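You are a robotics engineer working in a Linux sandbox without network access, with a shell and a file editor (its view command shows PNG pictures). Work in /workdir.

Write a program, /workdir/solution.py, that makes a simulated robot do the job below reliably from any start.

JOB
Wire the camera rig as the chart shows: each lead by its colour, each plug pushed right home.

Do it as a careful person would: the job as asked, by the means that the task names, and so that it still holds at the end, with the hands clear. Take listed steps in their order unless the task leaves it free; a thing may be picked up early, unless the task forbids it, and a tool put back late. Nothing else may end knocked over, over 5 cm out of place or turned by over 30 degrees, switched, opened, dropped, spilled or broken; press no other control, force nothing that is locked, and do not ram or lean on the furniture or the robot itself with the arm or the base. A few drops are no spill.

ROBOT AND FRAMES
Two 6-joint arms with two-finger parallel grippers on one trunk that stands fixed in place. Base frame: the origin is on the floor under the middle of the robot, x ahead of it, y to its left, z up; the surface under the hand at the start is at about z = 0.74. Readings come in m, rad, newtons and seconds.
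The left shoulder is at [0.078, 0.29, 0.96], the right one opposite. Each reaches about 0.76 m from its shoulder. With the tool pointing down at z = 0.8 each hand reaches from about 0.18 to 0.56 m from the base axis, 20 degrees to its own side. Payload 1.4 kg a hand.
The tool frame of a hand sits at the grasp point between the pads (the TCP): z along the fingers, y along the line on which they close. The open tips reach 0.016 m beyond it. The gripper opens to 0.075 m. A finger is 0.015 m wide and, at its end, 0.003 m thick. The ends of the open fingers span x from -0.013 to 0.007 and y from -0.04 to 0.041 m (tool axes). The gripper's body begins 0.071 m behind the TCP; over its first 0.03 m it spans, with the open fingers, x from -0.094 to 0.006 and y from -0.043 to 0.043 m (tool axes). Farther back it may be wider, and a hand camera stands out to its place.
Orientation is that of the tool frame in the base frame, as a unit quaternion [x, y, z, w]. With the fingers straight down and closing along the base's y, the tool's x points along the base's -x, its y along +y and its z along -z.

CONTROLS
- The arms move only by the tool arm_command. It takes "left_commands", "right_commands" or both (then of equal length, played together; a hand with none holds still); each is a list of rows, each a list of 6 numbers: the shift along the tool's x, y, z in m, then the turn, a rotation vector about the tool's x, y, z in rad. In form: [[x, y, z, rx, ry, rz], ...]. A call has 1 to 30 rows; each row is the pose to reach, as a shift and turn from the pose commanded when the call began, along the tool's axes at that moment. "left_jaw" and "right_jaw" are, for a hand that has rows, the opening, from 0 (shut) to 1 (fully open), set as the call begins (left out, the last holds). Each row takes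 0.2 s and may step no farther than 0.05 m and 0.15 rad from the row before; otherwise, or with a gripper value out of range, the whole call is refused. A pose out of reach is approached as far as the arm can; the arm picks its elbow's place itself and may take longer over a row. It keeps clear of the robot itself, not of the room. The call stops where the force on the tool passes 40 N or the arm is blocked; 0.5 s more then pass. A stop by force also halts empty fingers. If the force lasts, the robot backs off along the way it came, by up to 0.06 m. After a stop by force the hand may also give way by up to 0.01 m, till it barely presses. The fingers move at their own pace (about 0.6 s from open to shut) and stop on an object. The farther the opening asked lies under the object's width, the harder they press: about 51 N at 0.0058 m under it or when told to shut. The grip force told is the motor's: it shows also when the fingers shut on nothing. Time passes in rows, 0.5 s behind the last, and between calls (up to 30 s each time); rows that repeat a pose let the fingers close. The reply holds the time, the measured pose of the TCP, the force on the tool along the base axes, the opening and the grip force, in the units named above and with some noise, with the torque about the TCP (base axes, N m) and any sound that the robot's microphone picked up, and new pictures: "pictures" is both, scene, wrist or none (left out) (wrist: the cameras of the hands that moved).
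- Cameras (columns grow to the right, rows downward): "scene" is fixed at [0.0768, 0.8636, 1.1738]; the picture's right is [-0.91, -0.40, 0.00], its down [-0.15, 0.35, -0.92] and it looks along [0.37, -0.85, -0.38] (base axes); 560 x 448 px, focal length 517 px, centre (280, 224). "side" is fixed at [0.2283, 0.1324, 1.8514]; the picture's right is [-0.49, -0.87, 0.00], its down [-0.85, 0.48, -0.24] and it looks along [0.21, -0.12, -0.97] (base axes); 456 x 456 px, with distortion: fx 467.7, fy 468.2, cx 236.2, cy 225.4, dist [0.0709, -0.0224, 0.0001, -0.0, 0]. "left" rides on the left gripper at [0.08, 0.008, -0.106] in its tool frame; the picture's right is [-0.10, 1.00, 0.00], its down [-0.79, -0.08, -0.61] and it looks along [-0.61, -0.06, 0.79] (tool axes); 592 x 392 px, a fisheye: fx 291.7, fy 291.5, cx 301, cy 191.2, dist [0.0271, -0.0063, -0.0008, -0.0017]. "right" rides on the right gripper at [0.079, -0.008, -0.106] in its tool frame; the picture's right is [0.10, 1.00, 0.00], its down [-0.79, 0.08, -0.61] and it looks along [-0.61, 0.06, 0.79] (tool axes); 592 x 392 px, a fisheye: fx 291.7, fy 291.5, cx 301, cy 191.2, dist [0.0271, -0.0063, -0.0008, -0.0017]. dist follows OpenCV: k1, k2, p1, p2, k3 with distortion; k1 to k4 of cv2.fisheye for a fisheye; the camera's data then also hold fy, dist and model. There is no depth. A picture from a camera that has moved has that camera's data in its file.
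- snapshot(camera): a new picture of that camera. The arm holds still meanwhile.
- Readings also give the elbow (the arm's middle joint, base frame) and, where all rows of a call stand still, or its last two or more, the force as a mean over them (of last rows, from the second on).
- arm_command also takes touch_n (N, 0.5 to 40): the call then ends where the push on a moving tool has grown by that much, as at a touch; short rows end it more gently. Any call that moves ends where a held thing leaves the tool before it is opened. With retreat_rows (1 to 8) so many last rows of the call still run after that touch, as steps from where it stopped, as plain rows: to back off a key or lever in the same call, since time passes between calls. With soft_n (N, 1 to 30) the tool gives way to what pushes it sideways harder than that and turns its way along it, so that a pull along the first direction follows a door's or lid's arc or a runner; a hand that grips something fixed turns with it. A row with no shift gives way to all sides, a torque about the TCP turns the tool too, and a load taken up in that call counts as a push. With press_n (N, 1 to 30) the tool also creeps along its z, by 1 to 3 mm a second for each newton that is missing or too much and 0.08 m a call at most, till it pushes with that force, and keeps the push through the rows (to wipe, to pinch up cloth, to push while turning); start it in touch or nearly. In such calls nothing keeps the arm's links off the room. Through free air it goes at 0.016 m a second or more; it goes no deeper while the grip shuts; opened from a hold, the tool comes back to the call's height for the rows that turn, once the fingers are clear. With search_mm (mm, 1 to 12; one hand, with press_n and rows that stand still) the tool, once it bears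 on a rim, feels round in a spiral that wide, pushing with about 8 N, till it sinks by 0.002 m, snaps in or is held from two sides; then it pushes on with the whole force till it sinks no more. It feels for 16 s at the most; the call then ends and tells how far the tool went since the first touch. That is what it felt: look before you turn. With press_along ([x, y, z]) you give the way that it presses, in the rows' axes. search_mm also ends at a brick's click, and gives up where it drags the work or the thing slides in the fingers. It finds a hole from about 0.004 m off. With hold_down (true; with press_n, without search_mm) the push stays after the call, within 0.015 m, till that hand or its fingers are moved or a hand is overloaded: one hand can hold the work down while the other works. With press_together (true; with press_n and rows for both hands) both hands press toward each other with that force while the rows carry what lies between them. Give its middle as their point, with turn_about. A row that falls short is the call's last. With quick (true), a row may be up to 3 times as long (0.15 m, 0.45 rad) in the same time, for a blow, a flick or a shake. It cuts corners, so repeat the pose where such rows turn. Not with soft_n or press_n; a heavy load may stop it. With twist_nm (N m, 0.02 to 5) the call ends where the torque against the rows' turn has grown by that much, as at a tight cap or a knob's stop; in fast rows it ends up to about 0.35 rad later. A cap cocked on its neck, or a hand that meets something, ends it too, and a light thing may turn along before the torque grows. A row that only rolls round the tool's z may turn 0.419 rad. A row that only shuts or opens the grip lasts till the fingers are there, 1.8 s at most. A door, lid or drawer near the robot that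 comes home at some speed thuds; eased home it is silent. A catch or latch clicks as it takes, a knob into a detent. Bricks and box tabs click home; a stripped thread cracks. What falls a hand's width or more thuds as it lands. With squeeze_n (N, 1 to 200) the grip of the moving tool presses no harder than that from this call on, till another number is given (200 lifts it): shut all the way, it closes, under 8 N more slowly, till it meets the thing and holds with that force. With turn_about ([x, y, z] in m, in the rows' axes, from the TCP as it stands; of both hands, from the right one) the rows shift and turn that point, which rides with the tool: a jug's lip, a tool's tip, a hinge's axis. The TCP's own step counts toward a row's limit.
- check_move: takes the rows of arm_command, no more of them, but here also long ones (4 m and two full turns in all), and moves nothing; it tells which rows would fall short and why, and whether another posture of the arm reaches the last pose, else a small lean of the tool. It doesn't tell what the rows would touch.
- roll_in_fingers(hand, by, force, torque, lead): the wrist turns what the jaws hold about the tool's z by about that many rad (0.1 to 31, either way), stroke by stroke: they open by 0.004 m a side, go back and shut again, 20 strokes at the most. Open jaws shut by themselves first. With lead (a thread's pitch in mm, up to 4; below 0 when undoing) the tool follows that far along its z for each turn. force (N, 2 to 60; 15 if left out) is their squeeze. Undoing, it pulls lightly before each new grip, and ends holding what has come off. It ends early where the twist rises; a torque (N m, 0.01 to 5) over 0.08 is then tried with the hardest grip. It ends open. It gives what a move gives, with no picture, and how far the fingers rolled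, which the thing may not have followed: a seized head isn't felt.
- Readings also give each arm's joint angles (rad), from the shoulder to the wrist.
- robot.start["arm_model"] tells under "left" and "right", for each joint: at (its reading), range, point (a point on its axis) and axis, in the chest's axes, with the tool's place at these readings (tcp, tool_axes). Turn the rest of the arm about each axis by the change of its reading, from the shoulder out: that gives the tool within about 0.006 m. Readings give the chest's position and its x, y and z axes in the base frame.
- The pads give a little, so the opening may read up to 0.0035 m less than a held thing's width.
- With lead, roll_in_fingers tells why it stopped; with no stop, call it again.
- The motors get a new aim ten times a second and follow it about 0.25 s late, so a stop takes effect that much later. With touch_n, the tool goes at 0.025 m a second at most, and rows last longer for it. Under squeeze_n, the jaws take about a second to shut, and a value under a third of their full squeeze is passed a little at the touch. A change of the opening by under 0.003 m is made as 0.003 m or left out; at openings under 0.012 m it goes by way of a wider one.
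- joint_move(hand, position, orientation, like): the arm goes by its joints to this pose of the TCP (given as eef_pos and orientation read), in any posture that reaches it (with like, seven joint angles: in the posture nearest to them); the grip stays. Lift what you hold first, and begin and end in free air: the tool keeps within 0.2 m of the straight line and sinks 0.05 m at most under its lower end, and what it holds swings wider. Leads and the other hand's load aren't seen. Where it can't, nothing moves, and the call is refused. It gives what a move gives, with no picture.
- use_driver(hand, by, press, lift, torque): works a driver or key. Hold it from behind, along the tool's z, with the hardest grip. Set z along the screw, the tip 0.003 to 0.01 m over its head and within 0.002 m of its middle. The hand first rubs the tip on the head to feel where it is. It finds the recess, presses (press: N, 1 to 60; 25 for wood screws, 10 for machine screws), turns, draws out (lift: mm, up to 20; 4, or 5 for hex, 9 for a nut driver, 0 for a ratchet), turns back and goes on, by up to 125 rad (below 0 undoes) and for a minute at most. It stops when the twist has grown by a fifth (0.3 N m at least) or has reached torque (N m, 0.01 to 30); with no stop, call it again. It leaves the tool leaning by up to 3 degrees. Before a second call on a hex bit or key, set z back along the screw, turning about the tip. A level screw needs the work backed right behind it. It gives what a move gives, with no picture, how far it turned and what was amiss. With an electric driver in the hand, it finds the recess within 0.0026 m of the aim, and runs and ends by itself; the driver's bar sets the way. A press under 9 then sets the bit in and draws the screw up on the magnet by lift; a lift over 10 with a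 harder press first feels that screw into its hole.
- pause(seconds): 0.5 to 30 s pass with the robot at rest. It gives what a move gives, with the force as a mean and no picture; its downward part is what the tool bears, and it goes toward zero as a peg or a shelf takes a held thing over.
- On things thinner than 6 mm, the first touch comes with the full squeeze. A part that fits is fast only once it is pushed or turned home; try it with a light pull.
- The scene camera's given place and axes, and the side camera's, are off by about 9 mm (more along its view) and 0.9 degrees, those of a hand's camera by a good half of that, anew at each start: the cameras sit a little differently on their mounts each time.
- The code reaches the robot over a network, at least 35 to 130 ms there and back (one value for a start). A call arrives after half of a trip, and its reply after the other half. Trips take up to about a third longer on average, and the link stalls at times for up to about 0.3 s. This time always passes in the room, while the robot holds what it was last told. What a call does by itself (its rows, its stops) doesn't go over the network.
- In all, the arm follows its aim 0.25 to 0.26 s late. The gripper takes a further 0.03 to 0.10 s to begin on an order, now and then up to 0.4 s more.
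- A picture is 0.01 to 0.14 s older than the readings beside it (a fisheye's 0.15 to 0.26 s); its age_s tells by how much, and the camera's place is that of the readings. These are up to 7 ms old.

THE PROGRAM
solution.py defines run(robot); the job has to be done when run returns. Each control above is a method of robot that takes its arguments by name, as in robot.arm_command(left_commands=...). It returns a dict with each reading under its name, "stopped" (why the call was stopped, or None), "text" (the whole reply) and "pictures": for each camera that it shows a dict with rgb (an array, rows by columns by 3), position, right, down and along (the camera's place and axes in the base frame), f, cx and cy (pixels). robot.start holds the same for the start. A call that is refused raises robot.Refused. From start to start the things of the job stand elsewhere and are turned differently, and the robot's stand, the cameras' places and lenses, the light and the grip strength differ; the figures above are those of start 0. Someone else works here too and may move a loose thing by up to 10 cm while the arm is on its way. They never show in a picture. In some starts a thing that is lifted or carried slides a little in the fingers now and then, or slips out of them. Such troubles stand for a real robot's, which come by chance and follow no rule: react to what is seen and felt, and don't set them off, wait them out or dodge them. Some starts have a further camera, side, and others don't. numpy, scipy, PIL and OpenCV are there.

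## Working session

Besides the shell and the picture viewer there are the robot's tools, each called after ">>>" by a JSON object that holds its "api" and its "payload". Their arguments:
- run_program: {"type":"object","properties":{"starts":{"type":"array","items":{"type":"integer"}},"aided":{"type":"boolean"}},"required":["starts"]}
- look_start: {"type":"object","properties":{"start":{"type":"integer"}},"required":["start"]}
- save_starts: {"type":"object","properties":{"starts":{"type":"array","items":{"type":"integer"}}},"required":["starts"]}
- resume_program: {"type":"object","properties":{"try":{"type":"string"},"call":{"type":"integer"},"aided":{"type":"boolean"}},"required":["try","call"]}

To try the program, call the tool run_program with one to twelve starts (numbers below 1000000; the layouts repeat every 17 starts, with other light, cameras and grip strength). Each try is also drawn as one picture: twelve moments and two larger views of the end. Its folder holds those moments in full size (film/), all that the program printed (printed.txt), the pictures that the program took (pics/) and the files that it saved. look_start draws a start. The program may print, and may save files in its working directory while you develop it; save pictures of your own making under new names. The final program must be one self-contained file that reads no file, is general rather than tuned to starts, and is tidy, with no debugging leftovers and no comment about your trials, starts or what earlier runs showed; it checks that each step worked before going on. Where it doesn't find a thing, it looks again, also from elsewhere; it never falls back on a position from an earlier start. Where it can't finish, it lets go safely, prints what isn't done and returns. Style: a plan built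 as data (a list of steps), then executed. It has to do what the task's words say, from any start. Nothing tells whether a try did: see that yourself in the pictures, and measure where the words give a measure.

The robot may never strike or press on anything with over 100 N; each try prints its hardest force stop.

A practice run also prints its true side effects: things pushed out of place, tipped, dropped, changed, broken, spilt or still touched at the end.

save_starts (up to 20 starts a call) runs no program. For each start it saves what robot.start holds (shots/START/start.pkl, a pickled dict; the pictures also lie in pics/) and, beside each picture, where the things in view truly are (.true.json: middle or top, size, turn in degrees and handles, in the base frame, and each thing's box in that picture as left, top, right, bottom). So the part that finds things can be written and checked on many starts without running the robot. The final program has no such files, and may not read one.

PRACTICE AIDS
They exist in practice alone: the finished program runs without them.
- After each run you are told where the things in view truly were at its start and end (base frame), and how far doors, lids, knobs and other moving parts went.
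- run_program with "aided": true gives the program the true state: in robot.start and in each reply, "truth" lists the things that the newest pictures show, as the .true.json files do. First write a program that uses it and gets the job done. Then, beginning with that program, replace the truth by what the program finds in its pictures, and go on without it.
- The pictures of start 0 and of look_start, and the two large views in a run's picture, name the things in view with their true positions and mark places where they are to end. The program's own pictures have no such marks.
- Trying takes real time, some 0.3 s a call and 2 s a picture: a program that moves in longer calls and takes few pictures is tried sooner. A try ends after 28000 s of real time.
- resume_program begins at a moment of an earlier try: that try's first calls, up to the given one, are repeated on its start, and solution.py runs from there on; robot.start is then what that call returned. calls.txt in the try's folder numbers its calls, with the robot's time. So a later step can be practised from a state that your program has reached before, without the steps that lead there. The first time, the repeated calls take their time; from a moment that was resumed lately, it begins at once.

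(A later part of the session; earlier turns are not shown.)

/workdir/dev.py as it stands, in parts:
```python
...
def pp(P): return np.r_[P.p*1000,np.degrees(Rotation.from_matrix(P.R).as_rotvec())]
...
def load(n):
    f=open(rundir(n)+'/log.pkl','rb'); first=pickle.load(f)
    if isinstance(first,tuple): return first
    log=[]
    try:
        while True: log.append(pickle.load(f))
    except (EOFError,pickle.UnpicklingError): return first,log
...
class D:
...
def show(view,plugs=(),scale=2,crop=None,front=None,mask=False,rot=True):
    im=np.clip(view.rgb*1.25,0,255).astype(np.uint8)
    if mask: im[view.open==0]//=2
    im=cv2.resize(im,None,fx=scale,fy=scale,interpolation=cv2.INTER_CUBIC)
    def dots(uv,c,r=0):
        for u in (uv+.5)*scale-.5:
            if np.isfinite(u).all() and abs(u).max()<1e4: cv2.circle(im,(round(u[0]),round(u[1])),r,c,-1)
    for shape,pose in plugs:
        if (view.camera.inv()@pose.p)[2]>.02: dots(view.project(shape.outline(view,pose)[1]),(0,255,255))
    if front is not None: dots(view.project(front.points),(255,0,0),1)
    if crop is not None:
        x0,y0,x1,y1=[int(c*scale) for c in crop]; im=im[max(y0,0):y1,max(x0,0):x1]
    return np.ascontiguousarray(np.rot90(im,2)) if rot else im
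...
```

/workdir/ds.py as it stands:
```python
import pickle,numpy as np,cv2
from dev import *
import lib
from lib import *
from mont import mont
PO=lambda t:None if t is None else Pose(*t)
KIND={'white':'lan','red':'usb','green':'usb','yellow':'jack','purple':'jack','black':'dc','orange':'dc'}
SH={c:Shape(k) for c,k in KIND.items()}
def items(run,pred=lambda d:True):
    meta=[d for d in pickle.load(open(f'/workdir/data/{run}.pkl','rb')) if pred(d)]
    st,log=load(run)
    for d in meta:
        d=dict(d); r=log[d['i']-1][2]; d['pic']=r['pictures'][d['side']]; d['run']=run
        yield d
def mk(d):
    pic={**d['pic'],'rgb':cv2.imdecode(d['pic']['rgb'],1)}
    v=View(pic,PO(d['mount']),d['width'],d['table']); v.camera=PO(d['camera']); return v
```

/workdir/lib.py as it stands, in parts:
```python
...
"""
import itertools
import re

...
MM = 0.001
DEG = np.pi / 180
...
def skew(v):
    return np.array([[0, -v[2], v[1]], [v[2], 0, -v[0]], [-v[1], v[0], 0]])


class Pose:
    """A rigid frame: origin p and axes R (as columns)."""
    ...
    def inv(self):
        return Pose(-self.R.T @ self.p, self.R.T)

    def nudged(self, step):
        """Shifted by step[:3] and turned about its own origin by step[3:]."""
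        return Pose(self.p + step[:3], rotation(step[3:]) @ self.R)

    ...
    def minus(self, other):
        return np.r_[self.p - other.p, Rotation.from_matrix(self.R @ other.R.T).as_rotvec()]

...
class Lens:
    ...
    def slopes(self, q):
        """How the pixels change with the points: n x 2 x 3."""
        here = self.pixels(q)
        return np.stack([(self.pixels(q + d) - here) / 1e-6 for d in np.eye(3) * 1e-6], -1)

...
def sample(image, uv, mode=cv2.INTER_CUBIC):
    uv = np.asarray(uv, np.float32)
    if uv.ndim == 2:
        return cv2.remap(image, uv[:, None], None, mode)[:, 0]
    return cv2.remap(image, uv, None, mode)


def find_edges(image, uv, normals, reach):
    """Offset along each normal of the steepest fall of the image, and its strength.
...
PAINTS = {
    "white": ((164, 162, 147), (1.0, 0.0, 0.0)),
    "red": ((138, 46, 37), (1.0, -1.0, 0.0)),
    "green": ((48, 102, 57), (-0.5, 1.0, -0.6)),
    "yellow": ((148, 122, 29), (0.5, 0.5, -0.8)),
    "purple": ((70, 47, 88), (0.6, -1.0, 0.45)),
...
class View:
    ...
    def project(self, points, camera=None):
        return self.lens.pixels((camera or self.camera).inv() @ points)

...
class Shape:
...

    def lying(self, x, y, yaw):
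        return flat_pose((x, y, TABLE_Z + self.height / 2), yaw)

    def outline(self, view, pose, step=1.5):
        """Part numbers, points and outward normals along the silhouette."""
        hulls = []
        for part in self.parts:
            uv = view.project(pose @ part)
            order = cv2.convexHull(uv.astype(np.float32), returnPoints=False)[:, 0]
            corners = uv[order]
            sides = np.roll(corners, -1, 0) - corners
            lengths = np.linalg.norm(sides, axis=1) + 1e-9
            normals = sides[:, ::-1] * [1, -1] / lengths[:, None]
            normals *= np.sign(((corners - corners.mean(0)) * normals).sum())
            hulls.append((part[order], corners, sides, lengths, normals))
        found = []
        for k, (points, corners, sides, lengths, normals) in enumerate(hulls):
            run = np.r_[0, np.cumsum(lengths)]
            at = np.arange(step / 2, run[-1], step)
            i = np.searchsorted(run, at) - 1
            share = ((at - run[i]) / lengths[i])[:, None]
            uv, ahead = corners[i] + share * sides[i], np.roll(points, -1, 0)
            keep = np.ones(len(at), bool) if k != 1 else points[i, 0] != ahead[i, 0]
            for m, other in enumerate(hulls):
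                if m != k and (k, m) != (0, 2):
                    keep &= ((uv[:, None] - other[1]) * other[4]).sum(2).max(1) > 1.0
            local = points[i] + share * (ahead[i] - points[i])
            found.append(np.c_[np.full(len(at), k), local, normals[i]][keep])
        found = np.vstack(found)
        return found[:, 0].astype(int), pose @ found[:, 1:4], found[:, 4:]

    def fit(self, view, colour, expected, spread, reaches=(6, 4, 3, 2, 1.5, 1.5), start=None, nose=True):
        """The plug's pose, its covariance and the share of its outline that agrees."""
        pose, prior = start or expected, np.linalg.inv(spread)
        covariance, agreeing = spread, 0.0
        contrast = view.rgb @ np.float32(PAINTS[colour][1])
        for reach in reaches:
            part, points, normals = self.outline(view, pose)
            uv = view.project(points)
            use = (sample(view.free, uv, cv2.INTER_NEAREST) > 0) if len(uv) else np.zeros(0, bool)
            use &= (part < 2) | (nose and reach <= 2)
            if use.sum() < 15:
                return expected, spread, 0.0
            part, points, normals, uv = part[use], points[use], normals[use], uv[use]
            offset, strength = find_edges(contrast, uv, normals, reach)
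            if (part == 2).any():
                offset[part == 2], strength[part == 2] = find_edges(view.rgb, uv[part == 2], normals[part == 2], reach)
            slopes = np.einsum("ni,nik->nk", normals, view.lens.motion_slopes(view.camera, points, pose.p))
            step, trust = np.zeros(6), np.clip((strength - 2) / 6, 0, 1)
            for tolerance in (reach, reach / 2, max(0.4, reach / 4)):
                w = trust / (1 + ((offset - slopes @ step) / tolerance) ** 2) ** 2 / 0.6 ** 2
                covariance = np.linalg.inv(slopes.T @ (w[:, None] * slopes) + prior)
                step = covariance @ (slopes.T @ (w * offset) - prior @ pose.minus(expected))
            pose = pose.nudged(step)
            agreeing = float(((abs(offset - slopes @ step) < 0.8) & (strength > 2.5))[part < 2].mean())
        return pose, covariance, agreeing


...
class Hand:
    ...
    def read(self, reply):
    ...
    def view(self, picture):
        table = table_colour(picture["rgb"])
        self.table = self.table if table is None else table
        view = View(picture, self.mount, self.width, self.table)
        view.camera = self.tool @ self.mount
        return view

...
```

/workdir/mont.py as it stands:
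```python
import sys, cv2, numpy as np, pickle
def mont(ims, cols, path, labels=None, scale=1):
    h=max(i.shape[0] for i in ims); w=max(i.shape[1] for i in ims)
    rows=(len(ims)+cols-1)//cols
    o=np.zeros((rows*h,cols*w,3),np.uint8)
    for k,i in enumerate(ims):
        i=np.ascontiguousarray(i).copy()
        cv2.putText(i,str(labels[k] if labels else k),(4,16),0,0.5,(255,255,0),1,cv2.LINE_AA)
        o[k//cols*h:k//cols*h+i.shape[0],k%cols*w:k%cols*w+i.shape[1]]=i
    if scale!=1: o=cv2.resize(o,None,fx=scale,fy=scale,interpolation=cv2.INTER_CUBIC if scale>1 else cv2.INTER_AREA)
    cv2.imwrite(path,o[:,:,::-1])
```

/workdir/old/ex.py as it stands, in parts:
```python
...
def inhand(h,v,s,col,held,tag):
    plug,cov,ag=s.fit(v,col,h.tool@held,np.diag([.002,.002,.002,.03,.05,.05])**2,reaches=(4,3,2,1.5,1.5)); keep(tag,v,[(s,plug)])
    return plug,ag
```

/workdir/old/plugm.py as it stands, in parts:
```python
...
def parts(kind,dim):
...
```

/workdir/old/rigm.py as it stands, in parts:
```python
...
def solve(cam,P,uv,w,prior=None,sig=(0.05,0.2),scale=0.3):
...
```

View /workdir/v/a.png

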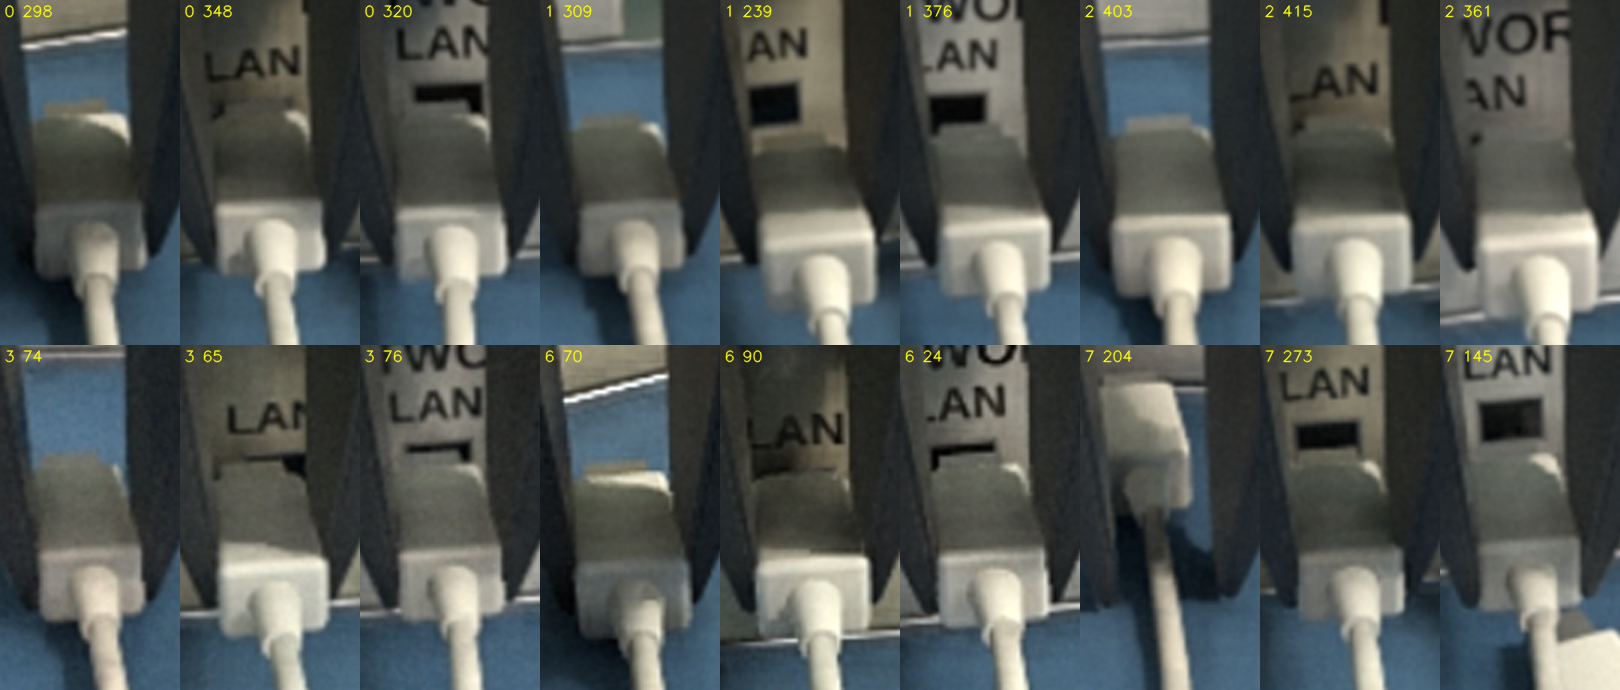

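```bash
cd /workdir && python - <<'E'
import re
s=open('lib.py').read()
s=s.replace('''"white": ((164, 162, 147), (1.0, 0.0, 0.0)),''','''"white": ((164, 162, 147), (1.0, 0.0, -0.57)),''')
s=s.replace('''    def fit(self, view, colour, expected, spread, reaches=(6, 4, 3, 2, 1.5, 1.5), start=None, nose=True):
        """The plug's pose, its covariance and the share of its outline that agrees."""
        pose, prior = start or expected, np.linalg.inv(spread)
        covariance, agreeing = spread, 0.0
        contrast = view.rgb @ np.float32(PAINTS[colour][1])
        for reach in reaches:
            part, points, normals = self.outline(view, pose)
            uv = view.project(points)
            use = (sample(view.free, uv, cv2.INTER_NEAREST) > 0) if len(uv) else np.zeros(0, bool)
            use &= (part < 2) | (nose and reach <= 2)
            if use.sum() < 15:
                return expected, spread, 0.0
            part, points, normals, uv = part[use], points[use], normals[use], uv[use]
            offset, strength = find_edges(contrast, uv, normals, reach)
            if (part == 2).any():
                offset[part == 2], strength[part == 2] = find_edges(view.rgb, uv[part == 2], normals[part == 2], reach)
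''','''    def fit(self, view, mix, expected, spread, reaches=(6, 4, 3, 2, 1.5, 1.5), start=None):
        """The plug's pose and the share of its outline that agrees; mix is the mix of RGB that brings it out."""
        pose, prior, agreeing = start or expected, np.linalg.inv(spread), 0.0
        contrast = view.rgb @ np.float32(mix)
        for reach in reaches:
            points, normals = self.outline(view, pose)
            uv = view.project(points)
            use = (sample(view.free, uv, cv2.INTER_NEAREST) > 0) if len(uv) else np.zeros(0, bool)
            if use.sum() < 15:
                return expected, 0.0
            points, normals, uv = points[use], normals[use], uv[use]
            offset, strength = find_edges(contrast, uv, normals, reach)
''')
s=s.replace('''                covariance = np.linalg.inv(slopes.T @ (w[:, None] * slopes) + prior)
                step = covariance @ (slopes.T @ (w * offset) - prior @ pose.minus(expected))
            pose = pose.nudged(step)
            agreeing = float(((abs(offset - slopes @ step) < 0.8) & (strength > 2.5))[part < 2].mean())
        return pose, covariance, agreeing
''','''                step = np.linalg.solve(slopes.T @ (w[:, None] * slopes) + prior,
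                                       slopes.T @ (w * offset) - prior @ pose.minus(expected))
            pose = pose.nudged(step)
            agreeing = float(((abs(offset - slopes @ step) < 0.8) & (strength > 2.5)).mean())
        return pose, agreeing
''')
s=s.replace('''        """Part numbers, points and outward normals along the silhouette."""
        hulls = []
        for part in self.parts:''','''        """Points and outward normals along the silhouette of body and boot."""
        hulls = []
        for part in self.parts[:2]:''')
s=s.replace('''                if m != k and (k, m) != (0, 2):''','''                if m != k:''')
s=s.replace('''            found.append(np.c_[np.full(len(at), k), local, normals[i]][keep])
        found = np.vstack(found)
        return found[:, 0].astype(int), pose @ found[:, 1:4], found[:, 4:]''','''            found.append(np.c_[local, normals[i]][keep])
        found = np.vstack(found)
        return pose @ found[:, :3], found[:, 3:]''')
s=s.replace('''    def lying(self, x, y, yaw):''','''    def rear(self):
        """The same plug, cut down to its boot and the rear face of its body."""
        rear = copy.copy(self)
        rear.parts = [self.parts[0][self.parts[0][:, 0] < 1.5 * MM - self.length], self.parts[1]]
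        return rear

    def lying(self, x, y, yaw):''')
s=s.replace('import itertools\n','import copy\nimport itertools\n')
open('lib.py','w').write(s)
s=open('dev.py').read()
s=s.replace("dots(view.project(shape.outline(view,pose)[1]),(0,255,255))","dots(view.project(shape.outline(view,pose)[-2]),(0,255,255))")
open('dev.py','w').write(s)
E
cat > t12.py <<'E'
from ds import *
A=pickle.load(open('data/inhand.pkl','rb'))
def grasps(runs):
    G=[];cur=None
    for d in A:
        if d['run'] not in runs: continue
        if d['tag']=='pick':
            if d['width']<.02 and np.linalg.norm(PO(d['grip']).p[:2]-[-.028,0])<.002: cur=[d]; G.append(cur)
            else: cur=None
        elif cur is not None and d['tag']=='grip' and d['colour']==cur[0]['colour']: cur.append(d)
    return [g for g in G if len(g)>1]
def pinched(held):
    ahead=held.R[:,0]*(1,0,1); ahead/=np.linalg.norm(ahead)
    return Pose(held.p*(1,0,1),np.c_[ahead,(0,1,0),np.cross(ahead,(0,1,0))])
def spread(pose,view,along,across,side,roll,pitch,yaw):
    ray=pose.p-view.camera.p; ray/=np.linalg.norm(ray); up=np.cross(ray,pose.R[:,1]); up/=np.linalg.norm(up)
    axes=np.c_[ray,up,np.cross(ray,up)]
    S=np.zeros((6,6)); S[:3,:3]=axes@np.diag(np.array([along,across,side])**2*1e-6)@axes.T; S[3:,3:]=pose.R@np.diag((np.array([roll,pitch,yaw])*DEG)**2)@pose.R.T
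    B=np.eye(6); B[:3,3:]=-skew(pose.R[:,0]*.0235)
    return B@S@B.T
def rel(view,sh,a,b):
    """b against a: nose shift across the ray (y, z at equal x) and the turn"""
    n=np.array([sh.nose,0,0]); d=a.R.T@(b@n-a@n); ray=a.R.T@(a@n-view.camera.p); d=d-ray*d[0]/ray[0]
    return np.r_[d[1:]*1e3,pp(a.inv()@b)[3:]]
if __name__=='__main__':
  for g in grasps([f'18.{s}' for s in (0,1,2,3,5,6,7)]):
    d=g[0]; c=d['colour']; sh=SH[c]; v=mk(d); T=PO(d['tool']); mix=PAINTS[c][1]
    e=T@pinched(T.inv()@PO(d['pose']))
    p,a=sh.fit(v,mix,e,spread(e,v,.2,2,.5,.6,.5,1),reaches=(4,3,2,1.5,1.5)); held=T.inv()@p
    out=[]
    if c=='white':
        R=sh.rear(); r0,a0=R.fit(v,(1,0,0),p,spread(p,v,.2,1,.3,.3,.3,.3),reaches=(3,2,1.5,1.5)); ref=T.inv()@r0
    for x in g[1:9]:
        w=mk(x); T2=PO(x['tool']); e2=T2@held
        if c=='white':
            q,b=R.fit(w,(1,0,0),T2@ref,spread(e2,w,.2,2,.3,.3,.3,.3),reaches=(4,3,2,1.5,1.5)); out.append(np.r_[rel(w,sh,T2@ref,q),b*100])
        else:
            q,b=sh.fit(w,mix,e2,spread(e2,w,.2,1,.3,.5,1.5,.7),reaches=(3,2,1.5,1.5)); out.append(np.r_[rel(w,sh,e2,q),b*100])
    out=np.array(out)
    print(d['run'],d['i'],c[:3],len(g)-1,'pick %.2f'%a,rel(v,sh,e,p)[[0,1,3,4]],'| mean',out.mean(0)[[0,1,3,4,5]],'sd',out.std(0)[[0,1,3]],*(['ref %.2f'%a0,rel(v,sh,p,r0)[1].round(1)] if c=='white' else []))
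E
python t12.py > v/t12.txt; grep whi v/t12.txt; grep -v whi v/t12.txt | awk 'NR%2'
```

```text
18.0 180 whi 1 pick 0.71 [-0.1  0.3 -0.6 -0.2] | mean [-0.3 -0.1 -0.0  0.1 70.5] sd [0.0 0.0 0.0] ref 0.84 0.0
18.0 267 whi 1 pick 0.49 [ 0.0 -0.0 -0.1  0.1] | mean [-0.2  0.1 -0.0  0.1 73.8] sd [0.0 0.0 0.0] ref 0.77 0.0
18.0 277 whi 1 pick 0.49 [ 0.2  0.0 -0.2 -0.1] | mean [-0.3 -0.1 -0.0  0.1 58.1] sd [0.0 0.0 0.0] ref 0.75 -0.0
18.0 287 whi 1 pick 0.87 [-0.1  0.3 -0.7 -0.4] | mean [-0.3  0.5 -0.0  0.1 86.1] sd [0.0 0.0 0.0] ref 0.67 -0.0
18.0 298 whi 3 pick 0.72 [ 0.3  0.1 -0.3  0.3] | mean [-0.2 -0.0  0.0  0.0 75.8] sd [0.0 0.1 0.0] ref 0.90 -0.1
18.0 316 whi 4 pick 0.77 [-0.1  0.2 -0.4  0.0] | mean [-0.2  0.0  0.0  0.0 73.0] sd [0.1 0.1 0.0] ref 0.70 0.1
18.0 334 whi 3 pick 0.66 [-0.1  0.1 -0.2 -0.0] | mean [-0.1  0.1 -0.0 -0.0 81.7] sd [0.0 0.0 0.0] ref 0.93 -0.1
18.0 346 whi 7 pick 0.74 [ 0.3  0.2 -0.3  0.4] | mean [-0.1  0.1  0.0 -0.0 88.1] sd [0.0 0.1 0.0] ref 0.89 -0.0
18.0 368 whi 4 pick 0.61 [ 0.1  0.2 -0.3  0.3] | mean [-0.1  0.1 -0.0 -0.0 88.8] sd [0.0 0.1 0.0] ref 0.81 -0.1
18.0 381 whi 7 pick 0.47 [ 0.1  0.2 -0.2 -0.1] | mean [-0.1  0.0  0.0  0.0 91.4] sd [0.1 0.1 0.0] ref 0.80 0.0
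18.0 400 whi 2 pick 0.91 [ 0.0  0.2 -0.5 -0.3] | mean [-0.2  0.2  0.0  0.1 69.0] sd [0.0 0.1 0.0] ref 0.76 -0.2
18.0 411 whi 1 pick 0.56 [-0.4  0.1 -0.0 -0.2] | mean [-0.0  0.0  0.0 -0.1 59.5] sd [0.0 0.0 0.0] ref 0.68 -0.7
18.1 84 whi 13 pick 0.50 [-0.1  0.1 -0.3 -0.3] | mean [-0.1 -0.0  0.0 -0.0 95.9] sd [0.0 0.0 0.0] ref 1.00 0.1
18.1 227 whi 1 pick 0.65 [-0.1  0.2 -0.4 -0.2] | mean [-0.1  0.1 -0.0  0.0 90.6] sd [0.0 0.0 0.0] ref 0.91 0.0
18.1 238 whi 1 pick 0.52 [ 0.0  0.0 -0.0  0.7] | mean [-0.2 -0.0  0.0  0.0 55.0] sd [0.0 0.0 0.0] ref 0.65 0.0
18.1 309 whi 13 pick 0.56 [-0.3  0.2 -0.3 -0.4] | mean [-0.1 -0.2  0.0  0.0 85.3] sd [0.0 0.1 0.0] ref 0.94 0.1
18.1 337 whi 9 pick 0.51 [-0.1  0.1 -0.1 -0.2] | mean [-0.1  0.0 -0.0 -0.0 96.4] sd [0.0 0.0 0.0] ref 0.94 0.0
18.1 375 whi 1 pick 0.50 [-0.3 -0.0  0.1  0.5] | mean [-0.2 -1.1 -0.0  0.0 39.1] sd [0.0 0.0 0.0] ref 0.27 -0.1
18.1 474 whi 6 pick 0.53 [-0.4  0.2 -0.3 -0.6] | mean [-0.0 -0.1  0.0 -0.0 92.6] sd [0.0 0.1 0.0] ref 0.91 0.0
18.1 489 whi 13 pick 0.68 [ 0.1  0.2 -0.4 -0.0] | mean [-0.1 -0.1  0.0 -0.0 94.5] sd [0.0 0.1 0.0] ref 0.91 0.0
18.1 523 whi 13 pick 0.76 [ 0.6  0.1 -0.3  0.9] | mean [-0.3  0.5  0.0  0.1 59.7] sd [0.1 0.1 0.0] ref 0.56 0.1
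18.1 551 whi 1 pick 0.63 [0.0 0.0 0.0 0.2] | mean [ 0.0  0.0 -0.0 -0.0 47.4] sd [0.0 0.0 0.0] ref 0.45 -0.4
18.1 562 whi 1 pick 0.74 [ 0.5  0.2 -0.5  0.9] | mean [-0.2  0.2  0.0  0.1 53.8] sd [0.0 0.0 0.0] ref 0.71 0.2
18.2 249 whi 13 pick 0.44 [ 0.1 -0.0  0.0  0.1] | mean [-0.0  0.1  0.0 -0.0 61.2] sd [0.0 0.1 0.0] ref 0.69 0.1
18.2 285 whi 2 pick 0.65 [-0.2  0.2 -0.5 -0.4] | mean [-0.2 -0.2  0.1  0.0 72.4] sd [0.1 0.0 0.0] ref 0.74 -0.0
18.2 359 whi 3 pick 0.51 [-0.1  0.1 -0.0  0.4] | mean [-0.3 -1.0 -0.0  0.1 44.1] sd [0.1 0.5 0.0] ref 0.39 0.3
18.2 403 whi 1 pick 0.63 [-0.1  0.0  0.0 -0.1] | mean [-0.2 -1.0 -0.0  0.1 43.2] sd [0.0 0.0 0.0] ref 0.28 -0.3
18.2 413 whi 2 pick 0.61 [-0.1  0.0  0.0 -0.0] | mean [-0.1 -0.4  0.0  0.0 37.7] sd [0.0 0.6 0.0] ref 0.32 -0.9
18.2 424 whi 5 pick 0.90 [-0.1  0.2 -0.6 -0.1] | mean [-0.1  0.4  0.0  0.0 75.5] sd [0.1 0.3 0.0] ref 0.79 0.1
18.2 466 whi 3 pick 0.63 [ 0.1  0.0 -0.1  0.2] | mean [-0.0 -0.2 -0.0  0.0 61.7] sd [0.1 0.2 0.0] ref 0.54 -0.0
18.2 478 whi 4 pick 0.80 [ 0.0  0.2 -0.5 -0.1] | mean [-0.3  0.1  0.0  0.0 55.9] sd [0.1 0.2 0.0] ref 0.55 -0.0
18.2 493 whi 9 pick 0.89 [-0.2  0.2 -0.4 -0.6] | mean [-0.1  0.3  0.0  0.0 60.3] sd [0.1 0.4 0.0] ref 0.81 0.2
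18.2 516 whi 13 pick 0.93 [ 0.2  0.2 -0.7  0.1] | mean [-0.2 -0.2  0.0  0.0 62.4] sd [0.0 0.2 0.0] ref 0.49 0.3
18.2 546 whi 2 pick 0.63 [ 0.2  0.0 -0.0 -0.0] | mean [-0.0 -0.1  0.0 -0.0 66.2] sd [0.0 0.1 0.0] ref 0.78 -0.9
18.3 63 whi 2 pick 0.61 [-0.1  0.0  0.1  0.8] | mean [ 0.0 -0.4 -0.0 -0.0 43.5] sd [0.0 0.7 0.0] ref 0.32 0.4
18.3 74 whi 4 pick 0.46 [ 0.1 -0.0 -0.0  0.2] | mean [-0.1 -0.0 -0.0  0.1 90.4] sd [0.1 0.0 0.0] ref 0.92 0.0
18.3 88 whi 2 pick 0.90 [-0.2  0.2 -0.5 -0.2] | mean [-0.0  0.6  0.0 -0.0 65.0] sd [0.0 0.1 0.0] ref 0.78 -0.1
18.5 53 whi 7 pick 0.79 [-0.2  0.2 -0.6 -0.1] | mean [-0.3  0.2  0.0  0.1 78.7] sd [0.1 0.1 0.0] ref 0.79 -0.2
18.5 92 whi 9 pick 0.66 [-0.0  0.2 -0.2  0.2] | mean [-0.0  0.0  0.1 -0.0 74.8] sd [0.0 0.1 0.0] ref 0.75 -0.0
18.5 214 whi 7 pick 0.47 [ 0.3 -0.1 -0.0  0.3] | mean [-0.1  0.0  0.0 -0.0 75.4] sd [0.0 0.1 0.0] ref 0.85 -0.1
18.5 351 whi 1 pick 0.62 [-0.1 -0.3  0.1  0.4] | mean [ 0.1  1.3 -0.0 -0.0 25.0] sd [0.0 0.0 0.0] ref 0.26 -0.4
18.5 361 whi 4 pick 0.68 [ 0.2  0.2 -0.4  0.1] | mean [-0.3  0.3  0.0  0.1 76.5] sd [0.0 0.1 0.0] ref 0.84 -0.0
18.5 374 whi 7 pick 0.56 [ 0.1  0.2 -0.4  0.2] | mean [-0.1  0.1  0.0  0.0 80.5] sd [0.1 0.1 0.0] ref 0.88 0.0
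18.5 456 whi 13 pick 0.50 [-0.0 -0.0 -0.0 -0.2] | mean [-0.2  0.1 -0.0  0.0 78.3] sd [0.0 0.1 0.0] ref 0.89 0.0
18.5 533 whi 13 pick 0.61 [ 0.1  0.1 -0.3  0.1] | mean [-0.2  0.2  0.1  0.1 86.6] sd [0.1 0.0 0.0] ref 0.81 -0.2
18.5 564 whi 4 pick 0.60 [-0.1  0.2 -0.3 -0.1] | mean [-0.1 -0.1  0.0 -0.0 83.1] sd [0.0 0.0 0.0] ref 0.94 -0.1
18.5 579 whi 5 pick 0.58 [ 0.0  0.0 -0.0 -0.1] | mean [-0.2  0.3  0.0  0.1 86.3] sd [0.0 0.1 0.0] ref 0.83 -1.3
18.5 598 whi 1 pick 0.59 [-0.1  0.0  0.1  0.5] | mean [-0.0 -1.2 -0.0 -0.0 34.4] sd [0.0 0.0 0.0] ref 0.17 -0.7
18.5 608 whi 13 pick 0.92 [ 0.2  0.1 -0.4  0.0] | mean [-0.1  0.2  0.0  0.0 72.9] sd [0.0 0.0 0.0] ref 0.81 -0.1
18.5 642 whi 13 pick 0.81 [ 0.0  0.1 -0.3 -0.1] | mean [-0.1 -0.0  0.0  0.0 79.3] sd [0.1 0.1 0.0] ref 0.84 -0.2
18.6 22 whi 3 pick 0.49 [ 0.1  0.0 -0.1  0.4] | mean [ 0.0 -0.2 -0.0 -0.0 70.2] sd [0.0 0.1 0.0] ref 0.89 0.1
18.6 36 whi 2 pick 0.81 [-0.1  0.0  0.2 -0.2] | mean [ 0.0  0.0 -0.0 -0.0 56.2] sd [0.0 0.0 0.0] ref 0.59 0.0
18.6 70 whi 13 pick 1.00 [-0.1  0.2 -0.4 -0.1] | mean [-0.2  0.2  0.0  0.1 60.2] sd [0.0 0.1 0.0] ref 0.63 0.3
18.6 194 whi 1 pick 0.52 [-0.1  0.1 -0.3  0.3] | mean [-0.1  0.1  0.0 -0.1 78.6] sd [0.0 0.0 0.0] ref 0.71 -0.8
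18.6 328 whi 13 pick 0.82 [-0.1  0.0 -0.5  0.1] | mean [ 0.0 -0.0  0.0 -0.1 75.7] sd [0.0 0.1 0.0] ref 0.84 -0.1
18.6 359 whi 13 pick 0.91 [ 0.0  0.1 -0.2  0.2] | mean [-0.1  0.0  0.0  0.0 60.7] sd [0.1 0.1 0.0] ref 0.75 0.3
18.6 394 whi 2 pick 0.91 [-0.1  0.1 -0.3 -0.3] | mean [-0.1  0.0  0.0  0.0 59.5] sd [0.1 0.1 0.0] ref 0.84 0.0
18.7 107 whi 2 pick 0.97 [-0.2  0.2 -0.4 -0.3] | mean [-0.1  0.0  0.0  0.0 93.8] sd [0.0 0.0 0.0] ref 1.00 0.2
18.7 144 whi 2 pick 0.97 [-0.0  0.2 -0.5  0.3] | mean [-0.1  0.1  0.1  0.0 86.5] sd [0.0 0.0 0.0] ref 0.97 0.1
18.7 251 whi 2 pick 0.44 [-0.2  0.1  0.0  1.0] | mean [ 0.0 -0.0 -0.0 -0.0 62.9] sd [0.1 0.3 0.0] ref 0.43 -0.6
18.7 262 whi 1 pick 0.53 [-0.1  0.0  0.1  0.7] | mean [-0.1 -0.7 -0.0 -0.0 50.0] sd [0.0 0.0 0.0] ref 0.34 -0.9
18.7 272 whi 1 pick 0.79 [ 0.2  0.1 -0.5  0.3] | mean [-0.2  0.3 -0.0  0.0 87.5] sd [0.0 0.0 0.0] ref 0.55 -0.4
18.7 282 whi 1 pick 0.89 [-0.2  0.1 -0.3 -0.3] | mean [-0.2  0.1  0.0  0.1 74.3] sd [0.0 0.0 0.0] ref 0.72 0.1
18.7 292 whi 7 pick 0.90 [-0.1  0.2 -0.5 -0.3] | mean [-0.3 -0.2  0.0  0.1 65.6] sd [0.0 0.2 0.0] ref 0.60 0.3
18.7 312 whi 2 pick 0.90 [-0.1  0.2 -0.5 -0.0] | mean [-0.3  0.4 -0.0  0.1 76.3] sd [0.0 0.1 0.0] ref 0.67 0.1
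18.0 23 pur 3 pick 0.69 [ 0.2 -0.0 -0.0  0.4] | mean [ 0.0 -0.1 -0.1 -0.1 75.7] sd [0.1 0.2 0.2]
18.0 59 bla 5 pick 1.00 [ 0.1  0.0 -0.2  0.5] | mean [-0.3  0.4 -0.7 -0.4 88.3] sd [0.1 0.2 0.2]
18.0 100 yel 2 pick 1.00 [-0.7 -0.0 -0.1 -0.8] | mean [ 0.1  0.1 -0.1  0.1 92.6] sd [0.0 0.1 0.2]
18.0 126 ora 3 pick 0.82 [ 0.1 -0.0 -0.2  0.0] | mean [-0.0  0.2 -1.1 -0.1 83.2] sd [0.0 0.1 0.3]
18.0 154 gre 13 pick 0.93 [ 0.0  0.1 -0.5  0.4] | mean [-0.0 -0.0 -0.1 -0.0 95.5] sd [0.1 0.1 0.2]
18.0 212 gre 3 pick 1.00 [ 0.2  0.0 -0.0  0.2] | mean [-0.1 -0.1  0.1  0.0 94.8] sd [0.1 0.1 0.1]
18.0 242 red 11 pick 1.00 [ 0.2  0.0 -0.5  0.5] | mean [ 0.1 -0.3  0.5  0.3 96.4] sd [0.1 0.1 0.3]
18.1 45 bla 3 pick 0.89 [ 0.1  0.1 -0.3  0.2] | mean [ 0.1  0.5 -1.5  0.1 93.5] sd [0.1 0.2 0.3]
18.1 71 ora 2 pick 0.73 [ 0.1  0.0 -0.3 -0.1] | mean [-0.1  0.1 -0.6 -0.1 85.2] sd [0.2 0.2 0.3]
18.1 145 red 4 pick 0.92 [-0.5  0.2 -0.4 -0.5] | mean [-0.1 -0.0 -0.0 -0.1 97.3] sd [0.0 0.1 0.3]
18.1 187 pur 13 pick 0.68 [ 0.2 -0.2 -0.0  0.1] | mean [-0.1  0.3 -0.3  0.1 74.2] sd [0.1 0.2 0.6]
18.1 283 red 8 pick 0.98 [ 0.4  0.2 -0.5  1.0] | mean [-0.1 -0.1  0.3 -0.1 97.8] sd [0.1 0.1 0.3]
18.1 413 yel 2 pick 0.93 [-0.1  0.0 -0.0 -0.1] | mean [-0.1 -0.2  0.2  0.1 94.5] sd [0.0 0.1 0.1]
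18.2 23 bla 3 pick 1.00 [ 0.2  0.1 -0.2  0.4] | mean [-0.0  0.2 -0.2 -0.2 82.6] sd [0.0 0.1 0.1]
18.2 53 pur 8 pick 0.90 [-0.0  0.4 -0.2 -0.0] | mean [ 0.0  0.0 -0.1 -0.1 90.2] sd [0.1 0.2 0.3]
18.2 84 gre 2 pick 1.00 [ 0.1  0.1 -0.2 -0.0] | mean [-0.0  0.4 -0.3  0.1 98.9] sd [0.0 0.0 0.0]
18.2 131 yel 6 pick 0.88 [ 0.3  0.2 -0.4  0.7] | mean [ 0.1 -0.6  0.7  0.1 76.0] sd [0.1 0.4 0.5]
18.2 189 ora 4 pick 0.74 [ 0.1  0.0 -0.1  0.6] | mean [ 0.1  0.1 -0.6  0.0 66.9] sd [0.1 0.1 0.3]
18.2 236 ora 2 pick 0.81 [-0.0  0.0 -0.1  0.4] | mean [ 0.2 -0.2 -0.7 -0.3 78.6] sd [0.0 0.1 0.4]
18.2 322 red 13 pick 0.91 [-0.2  0.2 -0.6 -0.1] | mean [-0.1 -0.1  0.1 -0.1 95.5] sd [0.1 0.2 0.3]
18.2 383 red 8 pick 0.91 [ 0.1  0.5 -1.1  0.1] | mean [-0.1  0.1 -0.3  0.0 95.2] sd [0.1 0.0 0.2]
18.3 23 bla 2 pick 0.92 [-0.3  0.0 -0.1 -0.3] | mean [ -0.2   0.5  -0.7  -0.1 100.0] sd [0.2 0.4 0.5]
18.3 112 yel 4 pick 0.84 [-0.0  0.0 -0.2 -0.3] | mean [ 0.1  0.1 -0.7  0.3 91.8] sd [0.1 0.1 0.1]
18.3 139 gre 6 pick 0.98 [ 0.1  0.1 -0.5  0.2] | mean [ 0.0 -0.2 -0.2 -0.0 94.7] sd [0.1 0.2 0.4]
18.3 178 pur 2 pick 0.86 [ 0.6 -0.0 -0.0  0.5] | mean [-0.1  0.5 -0.7 -0.1 86.4] sd [0.0 0.0 0.2]
18.3 214 red 3 pick 0.88 [ 0.2  0.2 -0.5  0.2] | mean [-0.1 -0.2  0.1  0.2 98.3] sd [0.0 0.1 0.2]
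18.3 250 ora 9 pick 0.76 [-0.2  0.0 -0.2  0.0] | mean [ 0.4  0.4 -1.7 -0.0 92.9] sd [0.1 0.2 0.4]
18.5 23 pur 3 pick 0.80 [ 0.1  0.0 -0.0  0.2] | mean [ 0.1  0.2 -0.2  0.0 96.6] sd [0.0 0.1 0.1]
18.5 73 bla 4 pick 0.79 [-0.0  0.0 -0.1 -0.2] | mean [-0.0 -0.4 -0.4  0.1 87.9] sd [0.1 0.8 1.4]
18.5 142 pur 7 pick 0.92 [ 0.0  0.1 -0.2  0.2] | mean [-0.1  0.3 -0.7 -0.1 90.6] sd [0.1 0.1 0.1]
18.5 171 ora 2 pick 0.89 [ 0.2  0.1 -0.2 -0.2] | mean [-0.0  0.3 -0.6 -0.0 88.9] sd [0.2 0.4 0.6]
18.5 236 yel 13 pick 0.92 [ 0.0  0.0 -0.0 -0.1] | mean [ 0.1 -0.1  0.1  0.2 96.6] sd [0.1 0.0 0.1]
18.5 298 bla 3 pick 1.00 [-0.1  0.1 -0.5 -0.3] | mean [-0.0  0.2 -0.6  0.0 87.7] sd [0.1 0.1 0.1]
18.5 330 yel 8 pick 0.75 [-0.0  0.0 -0.0  0.3] | mean [ 0.0  0.2 -1.6 -0.1 93.5] sd [0.1 0.1 0.2]
18.5 422 gre 13 pick 0.66 [-0.1  0.0 -0.0 -0.0] | mean [-0.1  0.2 -1.7 -0.3 98.2] sd [0.0 0.0 0.1]
18.5 493 gre 3 pick 0.62 [-0.0  0.0 -0.0  0.2] | mean [-0.0  0.1 -2.3 -0.3 86.8] sd [0.0 0.2 0.1]
18.6 57 pur 2 pick 1.00 [-0.2  0.2 -0.3 -0.4] | mean [ 0.0 -0.2  0.0  0.1 89.3] sd [0.1 0.0 0.0]
18.6 118 bla 2 pick 0.94 [-0.1  0.1 -0.4 -0.2] | mean [ 0.1  0.5 -0.9  0.1 94.1] sd [0.0 0.2 0.3]
18.6 142 ora 10 pick 0.85 [ 0.5  0.0 -0.0  0.3] | mean [-0.2  0.5 -1.4 -0.1 95.3] sd [0.0 0.2 0.3]
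18.6 182 red 2 pick 0.88 [ 0.1  0.2 -0.6  0.7] | mean [ 0.0 -0.1 -0.1 -0.2 97.6] sd [0.0 0.0 0.0]
18.6 218 red 8 pick 0.96 [ 0.0  0.3 -0.8  0.3] | mean [ 0.0 -0.3  0.3 -0.0 95.2] sd [0.1 0.0 0.1]
18.6 309 gre 8 pick 0.93 [-0.2  0.3 -0.8 -0.5] | mean [-0.0  0.2 -0.7  0.1 99.0] sd [0.1 0.1 0.4]
18.6 432 gre 5 pick 0.60 [-0.1 -0.0  0.1  0.0] | mean [ 0.0  0.1 -0.3 -0.2 98.2] sd [0.1 0.0 0.1]
18.7 42 ora 2 pick 0.76 [ 0.2  0.0 -0.1  0.5] | mean [ 0.0  0.2 -0.7  0.1 70.4] sd [0.2 0.4 0.1]
18.7 67 bla 2 pick 1.00 [-0.2  0.1 -0.4 -0.4] | mean [  0.2   0.2  -0.5   0.3 100.0] sd [0.0 0.1 0.0]
18.7 94 pur 2 pick 0.81 [ 0.1 -0.0 -0.1  0.2] | mean [-0.2 -0.1  0.0 -0.2 76.3] sd [0.0 0.3 0.1]
18.7 158 yel 8 pick 0.89 [-0.1  0.0 -0.4 -0.2] | mean [ 0.1  0.1 -0.5  0.3 93.6] sd [0.1 0.1 0.4]
18.7 191 gre 4 pick 0.96 [ 0.1 -0.0 -0.5  0.3] | mean [ 0.1  0.1 -0.3  0.3 97.8] sd [0.0 0.1 0.2]
18.7 237 red 4 pick 0.87 [-0.0  0.4 -0.7  0.3] | mean [ 0.0 -0.1  0.2  0.3 95.1] sd [0.0 0.2 0.4]
```

```bash
cd /workdir && grep -h '!!' runs/018_*/printed.txt | sed 's/.*!!//; s/[0-9.]\+/N/g' | sort | uniq -c | sort -rn | cut -c1-330; cat runs/018_start3/printed.txt | grep -n -B1 -A14 '===== gre' | cut -c1-230 | head -50
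```

```text
     50  arm_command ['stopped in row N (left hand): the arm was blocked; the commanded pose is now the measured one']
     39  arm_command ['heard: snap', 'stopped in row N (right hand): the arm was blocked; the commanded pose is now the measured one']
     34  arm_command ['heard: snap', 'stopped in row N (left hand): the arm was blocked; the commanded pose is now the measured one']
     32  arm_command ['heard: snap']
     17  arm_command ['stopped in row N (right hand): the arm was blocked; the commanded pose is now the measured one']
      8  arm_command ['stopped in row N (left hand): the arm was blocked (hand on something outside); the commanded pose is now the measured one']
      3  arm_command ['stopped in row N (right hand): the arm was blocked (hand on something outside); the commanded pose is now the measured one']
      1  arm_command ['stopped in row N (right hand): the force on the tool passed its limit at N N (the readings are from after the stop); the commanded pose is now the measured one']
      1  arm_command ['stopped in row N (left hand): the held thing left the tool; the commanded pose is now the measured one']
      1  arm_command ['stopped in row N (left hand): the force on the tool passed its limit at N N (the readings are from after the stop); the commanded pose is now the measured one']
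      1  arm_command ['heard: snap', 'stopped in row N (left hand): the arm was blocked (hand on something outside); the commanded pose is now the measured one']
154-[135] note 32 [ 0.3  0.6  1.3 -0.1 -0.2 -0.1] 
155:[135] ===== green CAMERA B/DATA [-117.2   92.3  -35.9    0.0    0.0  -34.6] try 1
156-[136] note 18 [ 0.3 -0.7 -0.3 -0.0 -0.1  0.1] gr(-90,133,-22 s0.79 c0.00 v0.00 t7) gr(-117,91,-34 s0.75 c0.00 v0.00 t7)
157-[137] pick 21 [ 1.1 -0.2  0.4  0.0 -0.2  0.1] plug [-114.2   88.7  -39.7   -0.0   -0.5  -34.0] 0.95 off [-0.7  0.6 24.9  0.3  0.3 -0.2] [0.4 0.0 0.7]
158-[138] pick 9 [ 0.1  0.0 -0.2  0.0  0.0  0.0] plug [-113.9   88.6  -39.8   -0.2   -0.8  -34.1] 0.85 off [ 0.8 -0.6  1.0  0.5  1.0 -0.2] [-2.5  0.8  7.4]
159-[138] pick 9 [ 0.1  0.0 -0.2  0.0  0.0  0.0] plug [-114.7   89.4  -39.2   -0.3   -0.6  -34.0] 0.82 off [ 1.5 -1.3  0.3  0.4  0.7 -0.3] [-2.5  0.8  7.4]
160-[139] pick 9 [ 0.2  0.3  0.1  0.1 -0.0  0.1] plug [-112.4   91.6  -38.9   -0.3   -0.8  -33.5] 0.93 off [ 2.2 -1.7 -0.1  1.0  0.2 -0.5] [-2.4  1.0  8.0]
161-[139] width 0.0158 58.2
162-[140] grip 29 [-1.7 -0.6 -1.0  0.3  0.2 -0.4] change [-0.0 -0.3 -0.0 -0.0 -1.4 -0.5] [1.0, 1.0] 0.0158 plug [-16.9  17.6  -1.3   0.3  -1.2  -1.2] [([0.505, 0.116, 0.78], -91.0, 90)]
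163-[141] grip 28 [-0.3  1.2 -0.5 -0.1  0.3  0.2] change [-0.0  0.0 -0.1  0.0 -0.6  0.1] [0.89, 0.89] 0.0158 plug [-8.4 20.4  1.0  0.4  0.1 -0.2] [([0.514, 0.119, 0.783], -90.0, 88)]
164-[141] peck aim [0.0 0.0] raw [-0.4  2.9  1.0] nose [0.0 2.9 0.8] [-4.1  0.5  0.2]
165-[142] grip 25 [-0.5 -0.4 -0.0  0.0  0.1 -0.1] change [ 0.1  0.0  0.2  0.1 -0.8  0.1] [0.85, 0.85] 0.0158 plug [-7.9 19.4  1.8  0.6 -0.4 -0.3] [([0.514, 0.118, 0.784], -90.0, 88)]
166-[142] peck aim [0.0 0.0] raw [0.1 1.8 1.9] nose [0.0 1.8 1.9] [-3.1  0.3  0.2]
167-[143] grip 24 [ 0.3  0.6 -0.5  0.0  0.0  0.2] change [-0.2  0.1 -0.3  0.0  1.7  0.1] [1.0, 1.0] 0.0158 plug [-8.0 18.8 -3.1  0.5  2.1 -0.2] [([0.514, 0.117, 0.78], -90.0, 86)]
168-[143] peck aim [0.0 0.0] raw [ 0.0  1.2 -3.3] nose [ 0.0  1.2 -3.3] [-3.6  1.0 -0.4]
169-[144] grip 22 [-1.0 -1.2  0.9 -0.0  0.0 -0.4] change [-0.0 -0.1 -0.0  0.1  0.0 -0.1] [0.95, 0.95] 0.0158 plug [-8.3 16.4  3.5  0.4  0.5 -0.8] [([0.514, 0.115, 0.786], -91.0, 88)]
--
177-[151] note 30 [ 0.7  0.7  0.6  0.1 -0.2  0.2] 
178:[151] ===== green RECORDER/CAM B [-89.6 133.1 -35.9   0.0   0.0 -21.8] try 1
179-[152] note 16 [ 0.7 -0.2  0.5 -0.3 -0.2  0.2] gr(-77,152,36 s0.79 c0.00 v0.00 t14)
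180-[153] pick 12 [-0.6 -0.8  0.3 -0.0 -0.0 -0.3] plug [-74.3 152.2 -38.3  -0.2  -0.7  36.1] 0.98 off [-1.2 -1.0 25.6 -0.3  0.6 -0.3] [-0.2  0.0  1.0]
181-[154] pick 5 [0.0 0.0 0.0 0.0 0.0 0.0] plug [-74.7 151.6 -38.7   0.1  -0.4  35.9] 0.95 off [ 2.0 -0.7  1.0 -0.3  0.4 -0.1] [-1.5  0.0  4.3]
182-[154] pick 5 [0.0 0.0 0.0 0.0 0.0 0.0] plug [-75.9 150.8 -37.9  -0.0  -0.1  35.9] 0.89 off [ 3.2  0.0  0.0 -0.2  0.1 -0.0] [-1.5  0.0  4.3]
183-[155] pick 5 [0.0 0.0 0.0 0.0 0.0 0.0] plug [-73.8 149.4 -38.4   0.0  -0.6  36.7] 0.93 off [ 1.5  1.4  0.3 -0.4  0.4 -0.8] [-1.2 -0.2  3.0]
184-[155] width 0.016 58.8
185-[156] grip 24 [-0.0  0.2  0.4 -0.3 -0.1  0.2] change [ 0.1  0.0  0.2 -0.2 -1.0  0.2] [0.98, 0.98] 0.016 plug [-14.6 195.1   1.3  -1.0  -1.5   0.2] [([0.508, 0.293, 0.783], -90.0, 90), ([0.523, 0.116, 0.781], -90.0, 90)]
186-[157] grip 28 [-0.7 -0.3 -0.9 -0.1  0.2 -0.1] change [-0.0  0.0 -0.1 -0.1 -0.5 -0.1] [0.95, 0.95] 0.0158 plug [ -8.3 196.0  -0.1  -0.6  -0.3  -0.2] [([0.514, 0.294, 0.782], -90.0, 88), ([0.523, 0.116, 0.781], -90.0, 90)]
187-[157] peck aim [0.0 0.0] raw [-0.3 -0.6 -0.0] nose [ 0.0 -0.6 -0.2] [-2.8 -0.1 -1.0]
188-   [158] !! arm_command ['stopped in row 4 (left hand): the arm was blocked; the commanded pose is now the measured one']
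189-[158] push 10 19 [-4.6  0.1 -0.7 -0.1  1.3 -0.3] nose [-8.6 -1.0 -5.6] [-0.5  1.4 -0.6] [ 0.6 -0.3 -1.2] [([0.512, 0.295, 0.781], -90.0, 88), ([0.523, 0.116, 0.781], -90.0, 90)] [] stopped in row 4 (left hand): the arm was blo
190-[160] grip 23 [ 1.6 -0.0  0.5 -0.0 -0.5  0.3] change [ 0.0  0.0  0.1 -0.0  0.0 -0.3] [0.88, 0.86] 0.0158 plug [ -8.0 194.1   1.4  -1.2   0.5  -0.5] [([0.514, 0.292, 0.784], -90.0, 88), ([0.523, 0.116, 0.781], -90.0, 90)]
191-[160] peck aim [0.0 0.0] raw [ 0.0 -2.4  1.3] nose [ 0.0 -2.4  1.3] [-4.7  0.2  0.4]
192-[161] grip 23 [ 0.1 -0.2  0.0 -0.0 -0.1 -0.0] change [-0.0  0.0 -0.1  0.0 -0.1  0.3] [0.93, 0.93] 0.0158 plug [ -8.0 194.0   0.6  -1.2   0.2  -0.1] [([0.514, 0.292, 0.783], -90.0, 88), ([0.523, 0.116, 0.781], -90.0, 90)]
```

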